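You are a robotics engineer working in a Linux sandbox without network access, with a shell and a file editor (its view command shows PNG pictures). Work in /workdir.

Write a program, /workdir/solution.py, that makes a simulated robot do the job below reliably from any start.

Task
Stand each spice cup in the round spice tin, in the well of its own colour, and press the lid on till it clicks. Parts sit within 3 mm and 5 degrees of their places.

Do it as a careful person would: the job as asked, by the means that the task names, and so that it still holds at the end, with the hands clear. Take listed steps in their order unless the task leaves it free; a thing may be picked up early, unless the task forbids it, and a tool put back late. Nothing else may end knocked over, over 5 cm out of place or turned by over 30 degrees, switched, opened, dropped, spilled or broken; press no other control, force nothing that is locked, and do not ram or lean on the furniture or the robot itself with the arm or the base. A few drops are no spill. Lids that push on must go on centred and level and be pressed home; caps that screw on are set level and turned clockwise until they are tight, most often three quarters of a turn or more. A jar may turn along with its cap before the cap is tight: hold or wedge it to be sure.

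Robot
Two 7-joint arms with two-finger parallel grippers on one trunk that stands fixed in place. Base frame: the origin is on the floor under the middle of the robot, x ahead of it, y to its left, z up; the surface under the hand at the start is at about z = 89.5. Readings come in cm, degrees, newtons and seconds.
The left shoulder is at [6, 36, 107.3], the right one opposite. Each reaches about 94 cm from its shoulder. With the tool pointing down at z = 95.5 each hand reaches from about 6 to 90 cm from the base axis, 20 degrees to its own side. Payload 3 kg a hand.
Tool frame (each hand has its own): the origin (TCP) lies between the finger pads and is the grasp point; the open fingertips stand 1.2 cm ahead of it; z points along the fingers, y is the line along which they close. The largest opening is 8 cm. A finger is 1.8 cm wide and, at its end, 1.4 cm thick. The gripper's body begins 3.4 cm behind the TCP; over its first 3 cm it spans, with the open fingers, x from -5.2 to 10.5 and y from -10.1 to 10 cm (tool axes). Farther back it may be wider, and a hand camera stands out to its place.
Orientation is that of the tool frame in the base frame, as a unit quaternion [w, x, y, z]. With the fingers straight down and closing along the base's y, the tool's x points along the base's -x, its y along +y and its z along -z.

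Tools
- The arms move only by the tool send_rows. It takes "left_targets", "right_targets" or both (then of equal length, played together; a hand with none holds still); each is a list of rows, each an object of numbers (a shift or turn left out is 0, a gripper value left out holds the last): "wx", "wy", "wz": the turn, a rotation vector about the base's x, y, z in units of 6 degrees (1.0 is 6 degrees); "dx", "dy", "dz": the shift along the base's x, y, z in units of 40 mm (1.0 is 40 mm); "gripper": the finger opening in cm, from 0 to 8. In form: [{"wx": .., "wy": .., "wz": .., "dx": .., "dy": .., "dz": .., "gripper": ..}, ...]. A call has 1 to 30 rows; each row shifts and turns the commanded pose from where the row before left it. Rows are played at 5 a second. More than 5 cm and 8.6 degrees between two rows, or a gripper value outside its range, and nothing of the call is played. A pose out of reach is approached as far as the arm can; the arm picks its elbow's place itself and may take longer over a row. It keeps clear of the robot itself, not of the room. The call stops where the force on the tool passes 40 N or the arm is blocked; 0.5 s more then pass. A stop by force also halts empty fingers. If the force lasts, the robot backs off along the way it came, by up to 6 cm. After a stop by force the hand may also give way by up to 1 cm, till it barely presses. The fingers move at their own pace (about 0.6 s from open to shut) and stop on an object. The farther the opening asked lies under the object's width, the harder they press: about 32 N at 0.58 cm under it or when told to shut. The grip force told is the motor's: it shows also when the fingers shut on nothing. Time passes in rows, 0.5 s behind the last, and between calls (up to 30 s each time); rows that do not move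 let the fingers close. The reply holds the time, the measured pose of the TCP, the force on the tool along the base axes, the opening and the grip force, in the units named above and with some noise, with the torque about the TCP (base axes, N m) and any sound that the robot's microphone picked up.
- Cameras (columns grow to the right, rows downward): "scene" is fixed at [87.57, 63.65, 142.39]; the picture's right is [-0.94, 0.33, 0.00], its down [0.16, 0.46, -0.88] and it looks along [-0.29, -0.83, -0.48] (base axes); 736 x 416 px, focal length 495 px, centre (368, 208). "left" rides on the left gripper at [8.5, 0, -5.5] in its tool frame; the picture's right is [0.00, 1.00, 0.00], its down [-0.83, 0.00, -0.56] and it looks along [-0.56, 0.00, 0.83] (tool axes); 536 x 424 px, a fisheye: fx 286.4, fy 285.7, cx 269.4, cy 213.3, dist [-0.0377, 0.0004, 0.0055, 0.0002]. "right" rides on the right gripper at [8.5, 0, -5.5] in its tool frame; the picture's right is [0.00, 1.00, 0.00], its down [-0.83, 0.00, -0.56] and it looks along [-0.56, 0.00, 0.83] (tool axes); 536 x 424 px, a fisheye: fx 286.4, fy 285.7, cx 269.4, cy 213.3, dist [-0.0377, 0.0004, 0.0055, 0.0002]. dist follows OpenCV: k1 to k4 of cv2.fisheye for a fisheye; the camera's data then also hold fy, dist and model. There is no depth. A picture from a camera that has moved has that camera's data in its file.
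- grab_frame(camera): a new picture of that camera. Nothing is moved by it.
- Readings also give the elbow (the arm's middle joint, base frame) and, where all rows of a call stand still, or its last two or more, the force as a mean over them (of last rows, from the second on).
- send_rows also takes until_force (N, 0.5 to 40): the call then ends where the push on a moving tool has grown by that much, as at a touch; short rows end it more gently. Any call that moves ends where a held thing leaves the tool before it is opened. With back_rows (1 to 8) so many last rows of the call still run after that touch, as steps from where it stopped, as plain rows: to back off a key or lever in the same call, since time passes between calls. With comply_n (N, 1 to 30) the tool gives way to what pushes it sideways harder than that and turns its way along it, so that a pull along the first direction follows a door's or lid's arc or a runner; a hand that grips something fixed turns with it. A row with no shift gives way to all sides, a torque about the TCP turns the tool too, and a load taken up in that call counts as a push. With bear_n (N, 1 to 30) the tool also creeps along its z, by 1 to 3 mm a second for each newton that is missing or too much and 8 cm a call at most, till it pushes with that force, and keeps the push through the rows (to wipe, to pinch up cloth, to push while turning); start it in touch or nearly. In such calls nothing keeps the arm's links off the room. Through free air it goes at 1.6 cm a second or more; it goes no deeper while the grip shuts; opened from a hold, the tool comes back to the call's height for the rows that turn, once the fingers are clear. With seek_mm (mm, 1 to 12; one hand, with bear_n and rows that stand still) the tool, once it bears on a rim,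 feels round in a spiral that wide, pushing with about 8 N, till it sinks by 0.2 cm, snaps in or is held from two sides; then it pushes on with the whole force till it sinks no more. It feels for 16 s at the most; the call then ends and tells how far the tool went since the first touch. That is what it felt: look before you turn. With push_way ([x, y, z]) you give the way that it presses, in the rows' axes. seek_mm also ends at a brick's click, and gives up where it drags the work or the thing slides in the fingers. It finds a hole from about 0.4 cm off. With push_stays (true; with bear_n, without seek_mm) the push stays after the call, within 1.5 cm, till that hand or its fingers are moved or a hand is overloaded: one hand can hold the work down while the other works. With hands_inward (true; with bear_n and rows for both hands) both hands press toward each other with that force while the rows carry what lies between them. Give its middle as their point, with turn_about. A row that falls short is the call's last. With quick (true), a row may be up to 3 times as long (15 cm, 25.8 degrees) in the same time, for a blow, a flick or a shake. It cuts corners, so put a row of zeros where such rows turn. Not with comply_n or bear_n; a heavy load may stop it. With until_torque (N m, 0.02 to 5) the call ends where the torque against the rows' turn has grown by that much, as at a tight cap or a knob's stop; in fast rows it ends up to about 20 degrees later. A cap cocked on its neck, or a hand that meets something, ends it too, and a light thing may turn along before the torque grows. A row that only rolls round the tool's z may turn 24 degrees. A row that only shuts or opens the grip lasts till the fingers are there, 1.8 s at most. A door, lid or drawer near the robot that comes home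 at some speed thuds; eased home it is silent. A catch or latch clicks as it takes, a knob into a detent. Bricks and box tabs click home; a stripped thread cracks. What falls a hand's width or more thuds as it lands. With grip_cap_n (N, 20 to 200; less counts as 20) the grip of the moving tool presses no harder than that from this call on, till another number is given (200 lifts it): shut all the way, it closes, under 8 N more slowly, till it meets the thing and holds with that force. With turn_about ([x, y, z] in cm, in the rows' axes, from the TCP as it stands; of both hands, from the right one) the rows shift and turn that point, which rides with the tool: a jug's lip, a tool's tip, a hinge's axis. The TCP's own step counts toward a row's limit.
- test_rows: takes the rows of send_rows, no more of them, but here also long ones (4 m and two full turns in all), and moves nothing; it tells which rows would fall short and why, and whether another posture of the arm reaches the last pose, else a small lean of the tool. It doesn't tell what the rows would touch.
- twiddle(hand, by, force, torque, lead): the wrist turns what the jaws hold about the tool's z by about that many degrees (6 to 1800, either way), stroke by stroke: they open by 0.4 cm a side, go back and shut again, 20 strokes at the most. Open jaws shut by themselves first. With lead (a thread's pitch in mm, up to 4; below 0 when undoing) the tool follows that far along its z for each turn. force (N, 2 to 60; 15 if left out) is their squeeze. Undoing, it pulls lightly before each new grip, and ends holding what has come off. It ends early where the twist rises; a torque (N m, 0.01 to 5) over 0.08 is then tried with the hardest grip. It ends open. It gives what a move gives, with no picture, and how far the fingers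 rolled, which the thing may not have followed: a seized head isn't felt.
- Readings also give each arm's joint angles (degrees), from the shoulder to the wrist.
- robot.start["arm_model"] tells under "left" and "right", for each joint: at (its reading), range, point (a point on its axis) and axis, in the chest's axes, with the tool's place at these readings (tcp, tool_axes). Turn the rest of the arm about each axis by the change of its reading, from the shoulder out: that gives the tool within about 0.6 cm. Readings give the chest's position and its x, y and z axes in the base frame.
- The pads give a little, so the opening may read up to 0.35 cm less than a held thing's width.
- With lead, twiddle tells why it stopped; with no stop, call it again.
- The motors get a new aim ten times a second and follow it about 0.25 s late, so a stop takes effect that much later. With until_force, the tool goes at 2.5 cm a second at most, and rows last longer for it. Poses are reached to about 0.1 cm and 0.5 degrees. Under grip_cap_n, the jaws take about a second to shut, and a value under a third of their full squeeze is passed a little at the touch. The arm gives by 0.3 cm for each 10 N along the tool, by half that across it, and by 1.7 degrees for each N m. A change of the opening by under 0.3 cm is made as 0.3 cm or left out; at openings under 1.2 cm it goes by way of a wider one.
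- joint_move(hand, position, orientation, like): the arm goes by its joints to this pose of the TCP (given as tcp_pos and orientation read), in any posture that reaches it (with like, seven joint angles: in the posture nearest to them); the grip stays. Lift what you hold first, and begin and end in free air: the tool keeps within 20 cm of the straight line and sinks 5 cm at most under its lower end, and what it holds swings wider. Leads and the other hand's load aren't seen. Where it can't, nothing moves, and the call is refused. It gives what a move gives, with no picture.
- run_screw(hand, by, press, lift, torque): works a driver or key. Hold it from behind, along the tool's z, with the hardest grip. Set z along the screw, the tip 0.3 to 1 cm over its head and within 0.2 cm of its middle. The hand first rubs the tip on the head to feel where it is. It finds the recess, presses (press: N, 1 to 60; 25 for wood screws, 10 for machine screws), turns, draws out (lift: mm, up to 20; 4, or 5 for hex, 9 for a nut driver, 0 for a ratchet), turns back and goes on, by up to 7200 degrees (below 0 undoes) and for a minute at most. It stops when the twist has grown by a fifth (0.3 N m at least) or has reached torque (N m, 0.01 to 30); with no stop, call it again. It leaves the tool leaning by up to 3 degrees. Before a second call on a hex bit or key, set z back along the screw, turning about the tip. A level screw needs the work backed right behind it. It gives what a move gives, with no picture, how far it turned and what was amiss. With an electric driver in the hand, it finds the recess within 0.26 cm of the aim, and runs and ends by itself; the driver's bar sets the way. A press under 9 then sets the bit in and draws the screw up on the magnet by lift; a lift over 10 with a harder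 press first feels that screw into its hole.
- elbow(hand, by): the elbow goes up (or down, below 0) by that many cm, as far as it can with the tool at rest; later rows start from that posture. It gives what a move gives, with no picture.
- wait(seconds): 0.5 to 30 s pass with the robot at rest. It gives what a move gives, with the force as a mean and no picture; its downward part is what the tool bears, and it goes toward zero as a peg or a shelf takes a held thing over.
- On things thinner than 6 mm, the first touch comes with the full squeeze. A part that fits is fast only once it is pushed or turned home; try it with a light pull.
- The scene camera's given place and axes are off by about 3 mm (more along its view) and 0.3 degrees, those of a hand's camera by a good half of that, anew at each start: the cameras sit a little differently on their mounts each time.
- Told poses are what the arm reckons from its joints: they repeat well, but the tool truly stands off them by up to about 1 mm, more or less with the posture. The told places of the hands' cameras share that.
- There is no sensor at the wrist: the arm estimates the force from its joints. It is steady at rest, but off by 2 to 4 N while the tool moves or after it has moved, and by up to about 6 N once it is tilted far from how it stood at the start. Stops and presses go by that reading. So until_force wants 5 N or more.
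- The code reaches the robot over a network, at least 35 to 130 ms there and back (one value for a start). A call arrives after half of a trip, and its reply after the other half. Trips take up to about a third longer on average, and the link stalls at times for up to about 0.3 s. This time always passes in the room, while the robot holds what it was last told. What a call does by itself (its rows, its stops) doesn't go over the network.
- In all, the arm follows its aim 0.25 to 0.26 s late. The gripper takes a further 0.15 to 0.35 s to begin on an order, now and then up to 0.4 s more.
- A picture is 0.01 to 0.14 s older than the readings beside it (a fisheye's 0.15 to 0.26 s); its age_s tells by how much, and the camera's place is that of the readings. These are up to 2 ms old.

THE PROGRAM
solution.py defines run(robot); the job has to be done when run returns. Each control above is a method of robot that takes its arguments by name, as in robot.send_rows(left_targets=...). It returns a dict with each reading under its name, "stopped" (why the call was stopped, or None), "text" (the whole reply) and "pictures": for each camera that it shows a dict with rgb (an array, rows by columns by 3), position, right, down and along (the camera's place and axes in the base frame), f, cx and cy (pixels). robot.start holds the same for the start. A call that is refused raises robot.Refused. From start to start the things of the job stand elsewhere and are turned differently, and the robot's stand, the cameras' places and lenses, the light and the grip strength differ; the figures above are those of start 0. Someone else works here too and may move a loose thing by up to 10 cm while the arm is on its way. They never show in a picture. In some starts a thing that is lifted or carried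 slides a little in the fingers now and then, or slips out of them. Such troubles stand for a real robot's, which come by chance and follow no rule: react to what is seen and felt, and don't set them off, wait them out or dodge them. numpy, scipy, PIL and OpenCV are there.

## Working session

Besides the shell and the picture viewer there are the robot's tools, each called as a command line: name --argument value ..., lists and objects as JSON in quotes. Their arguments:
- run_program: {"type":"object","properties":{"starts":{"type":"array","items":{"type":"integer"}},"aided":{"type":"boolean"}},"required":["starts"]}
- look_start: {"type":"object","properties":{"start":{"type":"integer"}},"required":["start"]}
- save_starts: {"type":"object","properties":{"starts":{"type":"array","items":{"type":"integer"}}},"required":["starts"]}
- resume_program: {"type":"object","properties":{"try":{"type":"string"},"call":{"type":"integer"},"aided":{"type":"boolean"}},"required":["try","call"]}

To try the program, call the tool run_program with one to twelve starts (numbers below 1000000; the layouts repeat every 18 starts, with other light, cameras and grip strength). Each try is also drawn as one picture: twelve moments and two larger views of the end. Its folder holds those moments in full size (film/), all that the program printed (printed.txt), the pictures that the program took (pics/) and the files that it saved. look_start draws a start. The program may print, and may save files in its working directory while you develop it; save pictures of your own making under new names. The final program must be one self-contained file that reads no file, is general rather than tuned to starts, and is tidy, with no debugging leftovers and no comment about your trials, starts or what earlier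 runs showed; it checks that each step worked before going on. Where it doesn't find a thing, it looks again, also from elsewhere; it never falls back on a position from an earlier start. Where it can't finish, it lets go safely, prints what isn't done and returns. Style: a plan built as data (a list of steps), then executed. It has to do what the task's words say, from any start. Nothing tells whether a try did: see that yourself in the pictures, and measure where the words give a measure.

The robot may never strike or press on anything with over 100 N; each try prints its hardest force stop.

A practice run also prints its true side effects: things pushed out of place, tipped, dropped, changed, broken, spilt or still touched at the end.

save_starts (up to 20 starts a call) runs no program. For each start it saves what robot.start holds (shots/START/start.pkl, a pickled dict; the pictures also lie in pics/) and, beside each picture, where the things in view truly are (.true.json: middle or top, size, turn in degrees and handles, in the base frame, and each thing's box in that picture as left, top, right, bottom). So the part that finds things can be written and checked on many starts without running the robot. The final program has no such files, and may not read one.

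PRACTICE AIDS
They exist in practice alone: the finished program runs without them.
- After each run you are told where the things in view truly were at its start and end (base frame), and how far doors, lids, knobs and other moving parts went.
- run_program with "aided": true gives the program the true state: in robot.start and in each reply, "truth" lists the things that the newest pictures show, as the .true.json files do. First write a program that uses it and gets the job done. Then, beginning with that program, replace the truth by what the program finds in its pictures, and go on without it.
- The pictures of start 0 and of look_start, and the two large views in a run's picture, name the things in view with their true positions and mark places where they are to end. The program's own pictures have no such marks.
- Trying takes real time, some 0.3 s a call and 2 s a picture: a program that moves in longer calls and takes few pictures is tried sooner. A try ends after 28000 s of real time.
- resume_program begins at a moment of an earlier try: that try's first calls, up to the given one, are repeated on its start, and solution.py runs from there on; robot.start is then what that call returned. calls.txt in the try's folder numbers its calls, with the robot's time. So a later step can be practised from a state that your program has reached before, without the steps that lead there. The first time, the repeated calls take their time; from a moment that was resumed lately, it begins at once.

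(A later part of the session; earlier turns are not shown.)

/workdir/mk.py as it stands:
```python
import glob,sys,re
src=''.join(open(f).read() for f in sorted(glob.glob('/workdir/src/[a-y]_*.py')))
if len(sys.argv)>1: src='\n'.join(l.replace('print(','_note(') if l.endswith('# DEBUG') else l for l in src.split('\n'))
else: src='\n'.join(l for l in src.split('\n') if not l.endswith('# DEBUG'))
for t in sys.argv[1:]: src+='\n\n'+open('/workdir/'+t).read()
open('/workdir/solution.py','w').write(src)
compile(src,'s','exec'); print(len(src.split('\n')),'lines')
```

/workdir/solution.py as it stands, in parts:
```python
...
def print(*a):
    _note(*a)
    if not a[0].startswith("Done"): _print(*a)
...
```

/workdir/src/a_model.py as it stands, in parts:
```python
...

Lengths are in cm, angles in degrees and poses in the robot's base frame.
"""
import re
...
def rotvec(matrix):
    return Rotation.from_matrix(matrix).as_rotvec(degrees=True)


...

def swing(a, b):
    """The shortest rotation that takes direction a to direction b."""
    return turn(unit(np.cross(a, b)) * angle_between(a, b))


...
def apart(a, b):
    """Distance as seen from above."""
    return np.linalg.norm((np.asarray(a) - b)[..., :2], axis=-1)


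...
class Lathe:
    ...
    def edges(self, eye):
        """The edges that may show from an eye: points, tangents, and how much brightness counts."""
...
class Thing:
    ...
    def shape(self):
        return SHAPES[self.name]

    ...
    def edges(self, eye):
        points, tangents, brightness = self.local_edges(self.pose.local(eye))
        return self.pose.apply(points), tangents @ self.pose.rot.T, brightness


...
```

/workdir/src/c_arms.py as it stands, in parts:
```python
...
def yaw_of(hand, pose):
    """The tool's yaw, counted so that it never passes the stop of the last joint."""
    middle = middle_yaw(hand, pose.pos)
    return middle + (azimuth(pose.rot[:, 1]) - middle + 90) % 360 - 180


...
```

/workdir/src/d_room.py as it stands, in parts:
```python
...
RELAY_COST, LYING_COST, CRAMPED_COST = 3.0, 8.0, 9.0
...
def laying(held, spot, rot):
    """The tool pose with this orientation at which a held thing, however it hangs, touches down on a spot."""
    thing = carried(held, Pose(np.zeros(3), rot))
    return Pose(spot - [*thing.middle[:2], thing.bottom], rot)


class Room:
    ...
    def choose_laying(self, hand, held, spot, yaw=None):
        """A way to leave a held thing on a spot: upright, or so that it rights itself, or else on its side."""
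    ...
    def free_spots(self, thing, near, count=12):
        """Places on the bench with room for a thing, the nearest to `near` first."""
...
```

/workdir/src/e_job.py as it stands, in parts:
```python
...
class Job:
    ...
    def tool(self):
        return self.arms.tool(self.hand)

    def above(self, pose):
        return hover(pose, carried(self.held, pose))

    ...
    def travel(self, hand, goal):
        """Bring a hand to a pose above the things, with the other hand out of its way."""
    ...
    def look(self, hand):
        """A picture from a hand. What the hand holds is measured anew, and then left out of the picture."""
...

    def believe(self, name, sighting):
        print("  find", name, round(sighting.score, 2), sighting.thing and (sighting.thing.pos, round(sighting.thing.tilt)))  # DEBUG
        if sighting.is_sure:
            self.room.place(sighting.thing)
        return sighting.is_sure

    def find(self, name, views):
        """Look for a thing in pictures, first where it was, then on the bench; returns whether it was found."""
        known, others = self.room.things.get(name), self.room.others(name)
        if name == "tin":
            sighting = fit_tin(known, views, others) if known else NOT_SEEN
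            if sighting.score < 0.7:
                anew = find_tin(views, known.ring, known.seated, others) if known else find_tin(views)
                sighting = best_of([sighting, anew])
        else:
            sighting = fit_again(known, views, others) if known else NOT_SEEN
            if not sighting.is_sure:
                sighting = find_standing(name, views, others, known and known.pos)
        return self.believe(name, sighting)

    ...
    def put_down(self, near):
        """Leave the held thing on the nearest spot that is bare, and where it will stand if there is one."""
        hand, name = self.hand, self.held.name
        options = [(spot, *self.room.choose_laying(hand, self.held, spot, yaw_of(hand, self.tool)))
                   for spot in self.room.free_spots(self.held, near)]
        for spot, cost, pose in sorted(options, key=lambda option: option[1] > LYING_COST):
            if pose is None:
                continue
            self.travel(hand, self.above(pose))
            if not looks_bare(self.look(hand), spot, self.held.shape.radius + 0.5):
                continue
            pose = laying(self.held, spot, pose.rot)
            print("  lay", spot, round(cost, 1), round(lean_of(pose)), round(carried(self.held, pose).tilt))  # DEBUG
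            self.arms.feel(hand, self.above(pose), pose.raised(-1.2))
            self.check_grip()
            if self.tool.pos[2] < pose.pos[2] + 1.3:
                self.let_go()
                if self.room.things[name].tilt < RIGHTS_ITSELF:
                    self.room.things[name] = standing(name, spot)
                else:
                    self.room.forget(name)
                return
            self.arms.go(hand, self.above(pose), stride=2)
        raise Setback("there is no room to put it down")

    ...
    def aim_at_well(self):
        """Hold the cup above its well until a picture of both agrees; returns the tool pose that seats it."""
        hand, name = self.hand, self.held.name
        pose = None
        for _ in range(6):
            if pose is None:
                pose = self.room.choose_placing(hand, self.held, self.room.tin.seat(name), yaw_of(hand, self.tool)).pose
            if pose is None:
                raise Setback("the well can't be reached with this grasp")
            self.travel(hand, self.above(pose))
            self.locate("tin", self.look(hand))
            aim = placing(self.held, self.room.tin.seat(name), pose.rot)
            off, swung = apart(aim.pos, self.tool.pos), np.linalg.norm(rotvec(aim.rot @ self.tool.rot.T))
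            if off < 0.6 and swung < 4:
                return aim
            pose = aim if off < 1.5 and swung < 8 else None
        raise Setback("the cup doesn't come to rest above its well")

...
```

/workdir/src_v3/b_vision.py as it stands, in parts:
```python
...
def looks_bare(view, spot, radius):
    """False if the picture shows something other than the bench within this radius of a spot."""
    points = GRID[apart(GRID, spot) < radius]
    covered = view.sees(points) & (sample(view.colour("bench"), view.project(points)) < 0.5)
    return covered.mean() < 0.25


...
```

```bash
cd /workdir; cat src/b_vision.py
```

```text
# ---------------------------------------------------------------- pictures

SIGHT = 55                                         # farther off, a cup is too small to be told
BENCH_RGB = np.array([140, 120, 60]) / 255
# Soft ranges (0 below the first value, 1 between the middle two) of hue, saturation and value,
# in a picture that is balanced so that the bench has BENCH_RGB.
ANY = (-2, -1, 999, 1000)
COLOURS = {
    "red": ((-22, -12, 20, 26), (0.5, 0.7, 2, 3), (0.08, 0.16, 2, 3)),
    "orange": ((17, 23, 36, 41), (0.72, 0.86, 2, 3), (0.18, 0.28, 2, 3)),
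    "yellow": ((36, 42, 56, 64), (0.8, 0.9, 2, 3), (0.22, 0.32, 2, 3)),
    "green": ((58, 72, 160, 175), (0.35, 0.55, 2, 3), (0.06, 0.13, 2, 3)),
    "blue": ((180, 195, 240, 252), (0.2, 0.4, 2, 3), (0.08, 0.16, 2, 3)),
    "purple": ((240, 254, 325, 335), (0.2, 0.4, 2, 3), (0.07, 0.14, 2, 3)),
    "white": (ANY, (-2, -1, 0.27, 0.42), (0.2, 0.32, 2, 3)),
    "black": (ANY, ANY, (-2, -1, 0.19, 0.28)),
    "bench": ((32, 38, 56, 64), (0.26, 0.36, 0.86, 0.94), (0.17, 0.25, 2, 3)),
}


def to_hsv(rgb):
    hsv = cv2.cvtColor(rgb.astype(np.float32), cv2.COLOR_RGB2HSV)
    hsv[..., 0] = (hsv[..., 0] + 25) % 360 - 25
    return hsv


def sample(image, uv):
    """Bilinear lookup at pixel positions of any shape; zero outside the picture."""
    flat = uv.reshape(-1, 2).astype(np.float32)
    block = np.pad(flat, ((0, 256 - len(flat) % 256), (0, 0))).reshape(-1, 256, 2)
    values = cv2.remap(image, block, None, cv2.INTER_LINEAR).reshape(-1, *image.shape[2:])
    return values[:len(flat)].reshape(uv.shape[:-1] + image.shape[2:])


class View:
    """A picture with its camera; for a hand's camera, also the tool's pose and the opening."""

    def __init__(self, picture, tool=None, width=0.0):
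        self.picture, self.tool = picture, tool
        self.eye = np.array(picture["position"], float)
        self.axes = np.array([picture["right"], picture["down"], picture["along"]], float)
        self.clear = self._clear_pixels(width)
        rgb = self._balanced(cv2.GaussianBlur(picture["rgb"].astype(np.float32) / 255, (0, 0), 0.7))
        self.hsv = to_hsv(rgb)
        self.tones = rgb ** 0.6                    # brings out the edges of dark things
        self._colours = {}

    def _clear_pixels(self, width):
        """1 where the room shows: not the frame's border, the lens's dark corners or the own hand."""
        clear = np.zeros(self.picture["rgb"].shape[:2], np.float32)
        clear[4:-4, 4:-4] = 1
        if self.tool is not None:
            rows, columns = np.indices(clear.shape)
            clear[np.hypot(columns - self.picture["cx"], rows - self.picture["cy"]) > self.picture["f"]] = 0
            for points, size in ((fingers(width), 0.22), (PALM, 0.65)):
                points = self.tool.apply(points)
                radii = size * self.picture["f"] / np.linalg.norm(points - self.eye, axis=1)
                for (u, v), radius in zip(self.project(points), radii):
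                    cv2.circle(clear, (round(u), round(v)), round(radius), 0, -1)
        return clear

    def _balanced(self, rgb):
        hue, saturation, value = np.moveaxis(to_hsv(rgb), -1, 0)
        bench = (abs(hue - 49) < 17) & (abs(saturation - 0.55) < 0.27) & (value > 0.2) & (self.clear > 0)
        return rgb * (BENCH_RGB / np.median(rgb[bench], axis=0)).astype(np.float32) if bench.any() else rgb

    def project(self, points):
        x, y, z = np.moveaxis((points - self.eye) @ self.axes.T, -1, 0)
        camera = self.picture
        if camera.get("model") == "fisheye":
            r = np.hypot(x, y) + 1e-9
            theta = np.arctan2(r, z)
            scale = theta * np.polyval([*camera["dist"][::-1], 1], np.minimum(theta, 1.5) ** 2) / r
        else:
            scale = 1 / np.maximum(z, 1e-3)
        return np.stack([camera["cx"] + camera["f"] * x * scale,
                         camera["cy"] + camera.get("fy", camera["f"]) * y * scale], -1)

    def colour(self, name):
        """How well each pixel has this colour, from 0 to 1."""
        if name not in self._colours:
            match = np.prod([np.interp(self.hsv[..., i], limits, (0, 1, 1, 0))
                             for i, limits in enumerate(COLOURS[name])], axis=0)
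            if name == "black":
                match *= 1 - np.max([self.colour(other) for other in ("red", "green", "blue", "purple")], axis=0)
            self._colours[name] = match.astype(np.float32)
        return self._colours[name]

    def clear_of(self, things):
        """Like `clear`, but also without the pixels that these things cover."""
        clear = self.clear.copy()
        for thing in things:
            if angle_between(thing.middle - self.eye, self.axes[2]) < 80:
                outline = self.project(thing.shell + 0.4 * unit(thing.shell - thing.middle))
                cv2.fillConvexPoly(clear, cv2.convexHull(outline.astype(np.int32)), 0)
        return clear

    def sees(self, points, things=()):
        seen = (sample(self.clear, self.project(points)) > 0.9) & (np.linalg.norm(points - self.eye, axis=-1) < SIGHT)
        for part in (part for thing in things for part in thing.parts):
            seen[seen] = ~part.hides(points[seen], self.eye)
        return seen

    def nearest_edges(self, uv, normals, span, brightness):
        """Offset along each normal to the strongest edge within span pixels, and a weight for it."""
        steps = np.arange(-span - 1, span + 1.01, 0.5)
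        line = uv[:, None] + normals[:, None] * steps[:, None]
        across = normals[:, None, ::-1] * [1, -1]
        rgb = sum(sample(self.tones, line + k * across) for k in (-1.2, 0, 1.2)) / 3
        red, green, blue = np.moveaxis(rgb[:, 2:] - rgb[:, :-2], -1, 0)
        strength = np.sqrt((brightness[:, None] * (red + green + blue) / 3) ** 2
                           + (red - green) ** 2 / 2 + ((red + green) / 2 - blue) ** 2 / 2)
        before, here, after = strength[:, :-2], strength[:, 1:-1], strength[:, 2:]
        peaks = here * ((here >= before) & (here >= after)) * np.exp(-0.5 * (steps[2:-2] / span) ** 2)
        best = np.arange(len(uv)), peaks.argmax(1)
        bend = np.minimum(before[best] - 2 * here[best] + after[best], -1e-9)
        offsets = steps[2:-2][best[1]] + np.clip(0.25 * (before[best] - after[best]) / bend, -0.3, 0.3)
        return offsets, np.interp(peaks[best], (0.008, 0.03), (0, 1))


# ---------------------------------------------------------------- fitting and finding

def fit_edges(thing, views, basis, others=(), spans=(4, 3, 2, 1.5)):
    """Lay a thing's edges on those in the pictures. Returns it and the share of edges that agree."""
    start, state, support = thing, np.zeros(6), 0.0
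    for span in spans:
        rows = []
        for view in views:
            points, tangents, brightness = thing.edges(view.eye)
            seen = view.sees(points, [thing, *others])
            points, tangents, brightness = points[seen], tangents[seen], brightness[seen]
            uv = view.project(points)
            normals = unit(view.project(points + 0.01 * tangents) - uv)[:, ::-1] * [1, -1]
            slope = np.stack([((view.project(points + step) - uv) * normals).sum(1) * 100
                              for step in np.eye(3) / 100], 1)
            jacobian = np.hstack([slope, np.cross(points - thing.middle, slope)]) @ basis
            rows.append((jacobian, *view.nearest_edges(uv, normals, span, brightness)))
        jacobian, offsets, weights = join(rows)
        if len(offsets) < 12:
            return thing, 0.0
        step = np.zeros(6)
        for scale in (span, span / 2, span / 3, span / 3):
            trust = weights / (1 + ((offsets - jacobian @ step) / scale) ** 2)
            step = np.linalg.solve(jacobian.T * trust @ jacobian + np.eye(6), jacobian.T * trust @ offsets - state)
        state += step
        thing = start.nudged(basis @ state)
        support = np.mean(weights * (abs(offsets - jacobian @ step) < 1.2))
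    return thing, support


def colour_match(name, feet, axes, views, others=()):
    """For many poses of a cup or the lid: how well its colour fills its outline and stops there."""
    shape, colour = SHAPES[name], "white" if name == "lid" else name
    r, z, normal_r, normal_z, area, black, angle = (column[:, None] for column in shape.patches.T)
    around = heading(np.arange(0, 360, 15))
    feet, axes = feet[:, None], axes[:, None]
    total, seen = 0.0, 0.0
    for view in views:
        sight = unit(view.eye - feet - axes * shape.height / 2)
        sideways = unit(np.cross(axes, sight + 1e-6))
        radial = np.cos(angle) * np.cross(sideways, axes) + np.sin(angle) * sideways
        spots = feet + z * axes + r * radial
        facing = ((normal_r * radial + normal_z * axes) * unit(view.eye - spots)).sum(-1)
        weights = area[:, 0] * np.maximum(facing, 0)

        outward = around[:, :1] * sideways + around[:, 1:2] * np.cross(sight, sideways)
        rise = (outward * axes).sum(-1, keepdims=True)
        corner = shape.hull[(rise * shape.hull[:, 1] + np.sqrt(abs(1 - rise ** 2)) * shape.hull[:, 0]).argmax(-1)]
        band = feet + corner[..., 1:] * axes + corner[..., :1] * unit(outward - rise * axes) + 0.55 * outward

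        shown = weights * view.sees(spots.reshape(-1, 3), others).reshape(weights.shape)
        band_shown = view.sees(band.reshape(-1, 3), others).reshape(band.shape[:2])
        uv = view.project(spots)
        paint = sample(view.colour(colour), uv)
        if black.any():
            paint = np.where(black[:, 0], sample(view.colour("black"), uv), paint)
        inside = (shown * paint).sum(1) / (shown.sum(1) + 1e-6)
        outside = (band_shown * sample(view.colour(colour), view.project(band))).sum(1) / (band_shown.sum(1) + 1e-6)
        share = shown.sum(1) / weights.sum(1)
        total, seen = total + share * (inside - 0.8 * outside), seen + share
    return total / np.maximum(seen, 0.4)


def fit_colour(thing, views, basis, rounds=4, count=150):
    """Search round a pose, in ever narrower clouds of tries, for the best colour match."""
    random = np.random.default_rng(0)
    mean, spread = np.zeros(6), np.ones(6)
    for _ in range(rounds):
        tries = mean + spread * np.vstack([np.zeros(6), random.normal(size=(count, 6))])
        motions = tries @ basis.T
        axes = Rotation.from_rotvec(motions[:, 3:]).apply(thing.axis)
        feet = thing.middle + motions[:, :3] - axes * thing.shape.height / 2
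        scores = colour_match(thing.name, feet, axes, views) - 0.004 * (tries ** 2).sum(1)
        best = tries[np.argsort(-scores)[:count // 12]]
        mean, spread = best.mean(0), 0.7 * best.std(0) + 0.25 * spread
    return thing.nudged(basis @ mean)


class Sighting(namedtuple("Sighting", "thing score")):
    @property
    def is_sure(self):
        """A thing that has fallen is partly hidden more often, so less is asked of it."""
        return self.thing is not None and self.score >= (0.52 if self.thing.tilt < 6 else 0.46)


NOT_SEEN = Sighting(None, 0.0)
NEAR = 18                                          # how far round a spot a thing is looked for


def best_of(sightings):
    return max(sightings, key=lambda sighting: sighting.score, default=NOT_SEEN)


def examine(guess, views, play, others, spans=(4, 3, 2, 1.5)):
    """Fit a cup or the lid near a guess; it scores by how well both its edges and its colour agree."""
    thing, support = fit_edges(guess, views, play, others, spans)
    match = colour_match(thing.name, thing.pos[None], thing.axis[None], views, others)[0]
    return Sighting(thing, np.sqrt(max(match, 0) * support))


STEP = 0.5
GRID = np.stack(np.meshgrid(np.arange(35, 110, STEP), np.arange(-75, 65, STEP), [BENCH], indexing="ij"), -1)[:, :, 0]


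@lru_cache(maxsize=32)
def grid_pixels(view, height):
    uv = view.project(GRID + height * UP)
    return uv, view.sees(GRID + height * UP).astype(np.float32)


def ring_kernel(outer, inner=0.0):
    cells = np.arange(-round(outer / STEP), round(outer / STEP) + 1) * STEP
    distance = np.hypot(*np.meshgrid(cells, cells))
    return ((distance <= outer) & (distance >= inner)).astype(np.float32)


def plan_view(views, colour, height, outer, inner=0.0):
    """For each place on the bench: how much of a level disc or ring at this height has the colour."""
    kernel = ring_kernel(outer, inner)
    amount = seen = 0.0
    for view in views:
        uv, clear = grid_pixels(view, height)
        amount, seen = amount + clear * sample(view.colour(colour), uv), seen + clear
    amount, seen = (cv2.filter2D(a, -1, kernel / kernel.sum()) for a in (amount, seen))
    return amount / np.maximum(seen, 0.5)


def peaks(scores, count, least, places=GRID):
    tops = (scores == ndimage.maximum_filter(scores, 9)) & (scores > least)
    return places[tops][np.argsort(-scores[tops])[:count]]


def find_standing(name, views, others, near=None):
    """Look for a cup or the lid that stands on the bench, anywhere or near a spot."""
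    radius = SHAPES[name].radius
    if name == "lid":
        scores = plan_view(views, "white", 1.5, 8.5) * plan_view(views, "black", 3.2, 1.0)
    else:
        scores = plan_view(views, name, 2.6, radius) - 0.7 * plan_view(views, name, 2.6, 5.0, 4.0)
    scores *= np.minimum(plan_view(views, "bench", 0, radius + 3, radius + 0.5) / 0.3, 1)
    if near is not None:
        scores[apart(GRID, near) > NEAR] = 0

    def is_free(place):
        return np.all([apart(place, other.pos) > other.shape.radius + radius - 1.2 for other in others
                       if other.name not in CUPS and other.stands_on_bench], 0)

    best = NOT_SEEN
    for spot in peaks(scores * is_free(GRID), 16, 0.12):
        sighting = fit_again(standing(name, spot), views, others)
        if is_free(sighting.thing.pos):
            best = best_of([best, sighting])
        if best.score > 0.65:
            break
    return best


def likely_poses(name, views, near, count=60):
    """Poses near a spot, all unlike each other, in which a cup's or the lid's colours fit the pictures."""
    random, heights, lid = np.random.default_rng(0), np.arange(2, 10.0), name == "lid"
    odds = np.array([(plan_view(views, "black", h, 1.0) * plan_view(views, "white", h - 1.8, 5.0, 2.5) if lid
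                      else plan_view(views, name, h, 2.3) - 0.5 * plan_view(views, name, h, 5.5, 4.5))
                     * (sum(grid_pixels(view, h)[1] for view in views) > 1.5) for h in heights], float)
    odds = ((np.maximum(odds, 0) * (apart(GRID, near) < NEAR)) ** 2 + 1e-12).ravel()
    cores = random.choice((GRID + heights[:, None, None, None] * UP).reshape(-1, 3), 4000, p=odds / odds.sum())
    axes = unit(random.normal(size=cores.shape) + 4 * lid * UP)
    core = 3.2 if lid else 1.7
    scores = colour_match(name, cores - core * axes, axes, views)
    best = np.argsort(-scores)[:400]
    cores, axes, scores = cores[best], axes[best], scores[best]
    for spread in np.linspace(0.5, 0.15, 16):
        new_cores = cores + spread * random.normal(size=cores.shape)
        new_axes = unit(axes + (0.1 if lid else 0.3) * spread * random.normal(size=axes.shape))
        new_scores = colour_match(name, new_cores - core * new_axes, new_axes, views)
        better = new_scores > scores
        cores[better], axes[better], scores[better] = new_cores[better], new_axes[better], new_scores[better]
    while count and scores.max() > 0.3:
        k = scores.argmax()
        scores[np.linalg.norm(cores - cores[k], axis=1) + (9 if lid else 3) * np.linalg.norm(axes - axes[k], axis=1) < 1.3] = 0
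        count -= 1
        yield Thing(name, Pose(cores[k] - core * axes[k], swing(UP, axes[k])))


def find_fallen(name, views, others, near):
    """Look, in pictures from several sides of a spot, for a cup or the lid that lies in any way and on anything."""
    def weighed(guess, *fitting):
        thing, score = examine(guess, views, *fitting)
        return Sighting(thing, (score - 0.03 - 0.13 * thing.tilt / 180) * rests(thing, others))

    rough = [weighed(guess, freedom(0.5, 10), (), (8, 5, 3)) for guess in likely_poses(name, views, near)]
    rough.sort(key=lambda sighting: -sighting.score)
    return best_of(weighed(guess, freedom(0.3, 5), others, (5, 3, 2, 1.5)) for guess, _ in rough[:6])


def rests(thing, others):
    """Whether a thing can stay in a pose: not sunk in the bench, afloat in the air or poised on its knob."""
    gaps = [part.distance(thing.shell).min() for other in others for part in other.parts]
    return thing.bottom > BENCH - 1.0 and min(gaps + [thing.bottom - BENCH]) < 1.2 and thing.tilt < 160


def find_anyhow(name, views, others, tin, near):
    """Sightings of a cup or the lid: standing on the bench, fallen near a spot, or in one of the free wells."""
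    wells = [tin.seat(well) for well in CUPS if name in CUPS and well not in tin.seated]
    return [find_standing(name, views, others, near), find_fallen(name, views, others, near),
            *(fit_again(standing(name, well, SunkCup), views, others) for well in wells if apart(well, near) < NEAR)]


def looks_bare(view, spot, radius):
    """False if the picture shows something other than the bench within this radius of a spot."""
    points = GRID[apart(GRID, spot) < radius]
    covered = view.sees(points) & (sample(view.colour("bench"), view.project(points)) < 0.5)
    return covered.mean() < 0.25


def fit_again(thing, views, others):
    """Measure a cup or the lid close to where it is thought to be."""
    if not thing.stands_on_bench:
        return examine(thing, views, freedom(0.2, 3), others, (6, 4, 3, 2, 1.5))
    upright = standing(thing.name, [*thing.pos[:2], BENCH])
    guesses = upright, fit_colour(upright, views, freedom((0.8, 0.8, 0)))
    joint = best_of(examine(guess, views, freedom((1, 1, 0.03)), others) for guess in guesses)
    if len(views) == 1:
        return joint
    # The cameras' places are a little off, so each picture has its own say; few witnesses count for less.
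    shares = np.array([view.sees(joint.thing.shell, others).mean() for view in views])
    scores = [examine(joint.thing, [view], freedom((0.3, 0.3, 0.03)), others).score if share else 0.0
              for view, share in zip(views, shares)]
    return Sighting(joint.thing, shares @ scores / (shares.sum() + 0.4 * (1 - shares.mean())))


def fit_held(thing, view):
    """Measure how a cup or the lid hangs in the fingers. A slide or swing counts only if it shows clearly."""
    play = freedom((0.15, 0.1, 0.15), (1, 3, 0), view.tool.rot, view.tool.pos - thing.middle)
    guesses = [(thing, 0.15, 0.0), (thing, 1, 0.04), (fit_colour(thing, [view], 4 * play), 4, 0.1)]
    guesses += [(thing.nudged(np.r_[slide * view.tool.rot[:, 2], 0, 0, 0]), 1, 0.1) for slide in (0.55, 1.1)]
    sightings = []
    for guess, size, doubt in guesses:
        fitted, support = fit_edges(guess, [view], size * play, (), (8, 5, 3, 2, 1.5) if size >= 1 else (3, 2, 1.5))
        sightings.append(Sighting(fitted, support - doubt))
    return best_of(sightings)


def looks_seated(name, tin, view):
    """Whether a picture shows clearly that a cup is down in its well, and not caught on the well's edge."""
    seated = standing(name, tin.seat(name), SunkCup)
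    guesses = [seated, seated.nudged(np.r_[0.8 * UP, 0, 0, 0])]
    guesses += [seated.nudged(np.r_[0.15 * way + 0.55 * UP, 0.15 * np.cross(way, UP)])
                for way in heading(np.arange(0, 360, 60))]
    play = freedom((0.1, 0.1, 0.15), (2, 2, 0))
    cup, support = best_of(Sighting(*fit_edges(guess, [view], play, [tin])) for guess in guesses)
    print("  seated?", name, round(support, 2), cup.pos - tin.seat(name), round(cup.tilt, 1))  # DEBUG
    return support > 0.6 and tin.offset(cup) < 0.25 and cup.tilt < 4


def fit_tin(tin, views, others=()):
    return Sighting(*fit_edges(tin, views, freedom((1, 1, 0.3), (0, 0, 4)), others, (8, 5, 3, 2, 1.5)))


def find_tin(views, ring=(), seated=frozenset(), others=()):
    """Look for the tin by its ring of colours. Reads the wells' order if it isn't known yet."""
    maps = {name: plan_view(views, name, WELL_FLOOR + 3.1, SHAPES[name].radius, 1.7) if name in seated
            else plan_view(views, name, WELL_TOP - 0.4, 1.6) for name in CUPS}
    circle = ring_kernel(WELL_RING + 0.3, WELL_RING - 0.3).astype(np.uint8)
    scores = 2 * maps[CENTRE_CUP] + sum(cv2.dilate(maps[name], circle) for name in RING_CUPS)
    count = len(RING_CUPS)
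    sightings = []
    for spot in peaks(scores, 2, 3.0):
        cells = ((spot + WELL_RING * heading(np.arange(count * 24) * 15 / count) - GRID[0, 0]) / STEP)[:, 1::-1]
        wells = np.array([sample(maps[name], cells) for name in ring or RING_CUPS]).reshape(count, count, 24)
        options = []
        for phase in range(24):
            orders = ([np.roll(np.arange(count), shift) for shift in range(count)] if ring
                      else [linear_sum_assignment(wells[..., phase].T, maximize=True)[1]])
            options += [(wells[order, np.arange(count), phase].sum(), phase, order) for order in orders]
        match, phase, order = max(options, key=lambda option: option[0])
        yaw = phase * 15 / count + (order.argmin() * 360 / count if ring else 0)
        tin = Tin("tin", Pose(spot, turn(yaw * UP)), ring or tuple(RING_CUPS[i] for i in order), seated)
        if match > 2.0:
            sightings.append(fit_tin(fit_tin(tin, views, others).thing, views, others))
    return best_of(sightings)


class Clutter:
    """The bench's top and what else stands on it, in cells of 1 cm."""
    PLAN = GRID[::2, ::2]
    CELLS = PLAN[:, :, None] + np.arange(1, 19)[:, None] * UP

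    def __init__(self, views, things):
        top = self._bench_top(views, things)
        self.margins = ndimage.distance_transform_edt(top) - ndimage.distance_transform_edt(~top)
        unknown = top & np.all([apart(self.PLAN, thing.pos) > thing.shape.radius + 2 for thing in things], 0)
        pixels = [view.project(self.CELLS) for view in views]
        shown = [sample(view.clear, uv) > 0.9 for view, uv in zip(views, pixels)]
        solid = np.zeros(self.CELLS.shape[:3], bool)
        for colour in CUPS:
            # A thing fills the cells that have its colour in every view; it counts as an upright prism.
            votes = sum(seen & (sample(cv2.dilate(view.colour(colour), np.ones((3, 3))), uv) > 0.4)
                        for view, seen, uv in zip(views, shown, pixels))
            agreed = votes == sum(shown)
            low = (agreed & (votes >= 3))[..., :9]
            labels, count = ndimage.label(low.any(-1) & unknown, np.ones((3, 3)))
            for outline in (labels == label for label in range(1, count + 1)):
                if low[outline, :4].any(-1).sum() >= 8:
                    areas = agreed[outline].sum(0)
                    ends = (areas < 0.55 * np.maximum.accumulate(areas))
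                    solid[outline, :np.append(ends, True).argmax()] = True
        self._fill(solid)

    def _fill(self, solid):
        self.gaps = ndimage.distance_transform_edt(~solid) if solid.any() else np.full(solid.shape, 99.0)

    def _bench_top(self, views, things):
        clear = [view.clear_of(things) for view in views]
        seen = sum(sample(mask, view.project(self.PLAN)) for view, mask in zip(views, clear))
        bench = sum(sample(mask * view.colour("bench"), view.project(self.PLAN)) for view, mask in zip(views, clear))
        bare = ndimage.binary_opening((bench > 0.8 * seen) & (seen > 2.5), iterations=2)
        for thing in things:
            bare |= apart(self.PLAN, thing.pos) < thing.shape.radius
        top = np.zeros(bare.shape, np.uint8)
        cv2.fillConvexPoly(top, cv2.convexHull(np.argwhere(bare)[:, ::-1].astype(np.int32)), 1)
        return ndimage.binary_erosion(top, iterations=2)

    def distance(self, points):
        cells = np.moveaxis(points - self.CELLS[0, 0, 0], -1, 0)
        return ndimage.map_coordinates(self.gaps, cells, order=1, cval=99) - 0.5

    def inland(self, points):
        """How far points are from the edge of the bench's top; below zero beyond it."""
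        cells = np.moveaxis(points - self.PLAN[0, 0], -1, 0)[:2]
        return ndimage.map_coordinates(self.margins, cells, order=1, mode="nearest")

    def rules_out(self, point):
        """Whether a point is inside something else, or well beyond the bench's top."""
        return self.distance(point[None])[0] < 0.5 or self.inland(point[None])[0] < -5

    def give_up(self, thing):
        """What was taken for something else has turned out to be this thing."""
        self._fill((self.gaps == 0) & (apart(self.CELLS, thing.pos) > thing.shape.radius + 2))
```

```bash
cd /workdir; python - <<'E'
def sub(f,a,b):
    s=open(f).read(); assert s.count(a)==1,(f,a,s.count(a)); open(f,'w').write(s.replace(a,b))
sub('src/a_model.py','''Lengths are in cm, angles in degrees and poses in the robot's base frame.
''','''The hands' cameras find the tin, its lid and the cups by colour and measure them by their edges. The plan is a
list of steps: one for each cup, then the lid. Every step looks again before it grasps and checks its result by
sight or touch; after a setback the thing is searched for anew and taken up as it stands or lies.

Lengths are in cm, angles in degrees and poses in the robot's base frame.
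''')
E
python mk.py; awk 'length>120{print NR": "length": "$0}' solution.py; grep -n -B1 -A1 -E "^$" solution.py | awk -F'[-:]' '{print}' >/dev/null; python - <<'E'
import ast,re,collections
s=open('/workdir/solution.py').read(); t=ast.parse(s)
names=collections.Counter(re.findall(r'[A-Za-z_]\w*',s))
defs=set()
for n in ast.walk(t):
    if isinstance(n,(ast.FunctionDef,ast.ClassDef)): defs.add(n.name)
    elif isinstance(n,ast.Name) and isinstance(n.ctx,ast.Store): defs.add(n.id)
    elif isinstance(n,ast.alias): defs.add(n.asname or n.name)
    elif isinstance(n,ast.Attribute) and isinstance(n.ctx,ast.Store): defs.add(n.attr)
print('used once:',[d for d in defs if names[d]<2])
for f in ast.walk(t):
    if isinstance(f,ast.FunctionDef):
        st={n.id for n in ast.walk(f) if isinstance(n,ast.Name) and isinstance(n.ctx,ast.Store)}|{a.arg for a in f.args.args}
        ld={n.id for n in ast.walk(f) if isinstance(n,ast.Name) and isinstance(n.ctx,ast.Load)}
        u=st-ld-{'_','self'}
        if u: print(f.name,u)
print('triple blank',[m.start() for m in re.finditer(r'\n\n\n\n',s)], 'single blank before section',re.findall(r'[^\n]\n\n# -{20,} .*',s))
E
```

```text
1689 lines
670: 127:         scores[np.linalg.norm(cores - cores[k], axis=1) + (9 if lid else 3) * np.linalg.norm(axes - axes[k], axis=1) < 1.3] = 0
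939: 121:             if np.linalg.norm(tool.pos - goals[0].pos) < 0.4 and np.linalg.norm(rotvec(tool.rot @ goals[0].rot.T)) < 1.5:
1106: 123:         return sum(1.5 * np.exp(-(apart(pose.pos, other.pos) / 3) ** 2 - (np.linalg.norm(pose.rot - other.rot) / 0.6) ** 2)
1500: 121:         """Touch a cup's or the lid's knob from above with shut fingers; returns whether it is as low as it should be."""
used once: ['run']
believe {'name'}
put_down {'cost'}
triple blank [] single blank before section []
```

```bash
cd /workdir; python - <<'E'
def sub(f,a,b):
    s=open(f).read(); assert s.count(a)==1,(f,a,s.count(a)); open(f,'w').write(s.replace(a,b))
sub('src/b_vision.py','''        scores[np.linalg.norm(cores - cores[k], axis=1) + (9 if lid else 3) * np.linalg.norm(axes - axes[k], axis=1) < 1.3] = 0
''','''        unlike = np.linalg.norm(cores - cores[k], axis=1) + (9 if lid else 3) * np.linalg.norm(axes - axes[k], axis=1)
        scores[unlike < 1.3] = 0
''')
sub('src/a_model.py','''def swing(a, b):''','''def turn_between(a, b):
    return np.linalg.norm(rotvec(a @ b.T))


def swing(a, b):''')
sub('src/c_arms.py','np.linalg.norm(rotvec(tool.rot @ goals[0].rot.T)) < 1.5','turn_between(tool.rot, goals[0].rot) < 1.5')
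sub('src/e_job.py','np.linalg.norm(rotvec(aim.rot @ self.tool.rot.T))','turn_between(aim.rot, self.tool.rot)')
sub('src/d_room.py','''        return sum(1.5 * np.exp(-(apart(pose.pos, other.pos) / 3) ** 2 - (np.linalg.norm(pose.rot - other.rot) / 0.6) ** 2)
                   for other in self.shunned)
''','''        """What a tool pose costs for being like those that are shunned."""
        unlike = [np.hypot(apart(pose.pos, other.pos) / 3, np.linalg.norm(pose.rot - other.rot) / 0.6)
                  for other in self.shunned]
        return 1.5 * np.exp(-np.square(unlike)).sum()
''')
f='src/e_job.py'
sub(f,'''"""Touch a cup's or the lid's knob from above with shut fingers; returns whether it is as low as it should be."""''','''"""Touch a cup's or the lid's knob with shut fingers; returns whether it is as low as it should be."""''')
sub(f,'''    def believe(self, name, sighting):
        print("  find", name, round''','''    def believe(self, sighting):
        print("  find", sighting.thing and sighting.thing.name, round''')
s=open(f).read(); assert s.count('self.believe(name, sighting)')==2; open(f,'w').write(s.replace('self.believe(name, sighting)','self.believe(sighting)'))
sub(f,'''        options = [(spot, *self.room.choose_laying(hand, self.held, spot, yaw_of(hand, self.tool)))
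                   for spot in self.room.free_spots(self.held, near)]
        for spot, cost, pose in sorted(options, key=lambda option: option[1] > LYING_COST):
            if pose is None:
                continue
            self.travel(hand, self.above(pose))
            if not looks_bare(self.look(hand), spot, self.held.shape.radius + 0.5):
                continue
            pose = laying(self.held, spot, pose.rot)
            print("  lay", spot, round(cost, 1),''','''        options = [(self.room.choose_laying(hand, self.held, spot, yaw_of(hand, self.tool)), spot)
                   for spot in self.room.free_spots(self.held, near)]
        for choice, spot in sorted(options, key=lambda option: option[0].cost > LYING_COST):
            if choice.pose is None:
                continue
            self.travel(hand, self.above(choice.pose))
            if not looks_bare(self.look(hand), spot, self.held.shape.radius + 0.5):
                continue
            pose = laying(self.held, spot, choice.pose.rot)
            print("  lay", spot, round(choice.cost, 1),''')
E
python mk.py; awk 'length>120{print NR": "length": "$0}' solution.py; python mk.py tail_log.py
```

```text
1696 lines
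1742 lines
```

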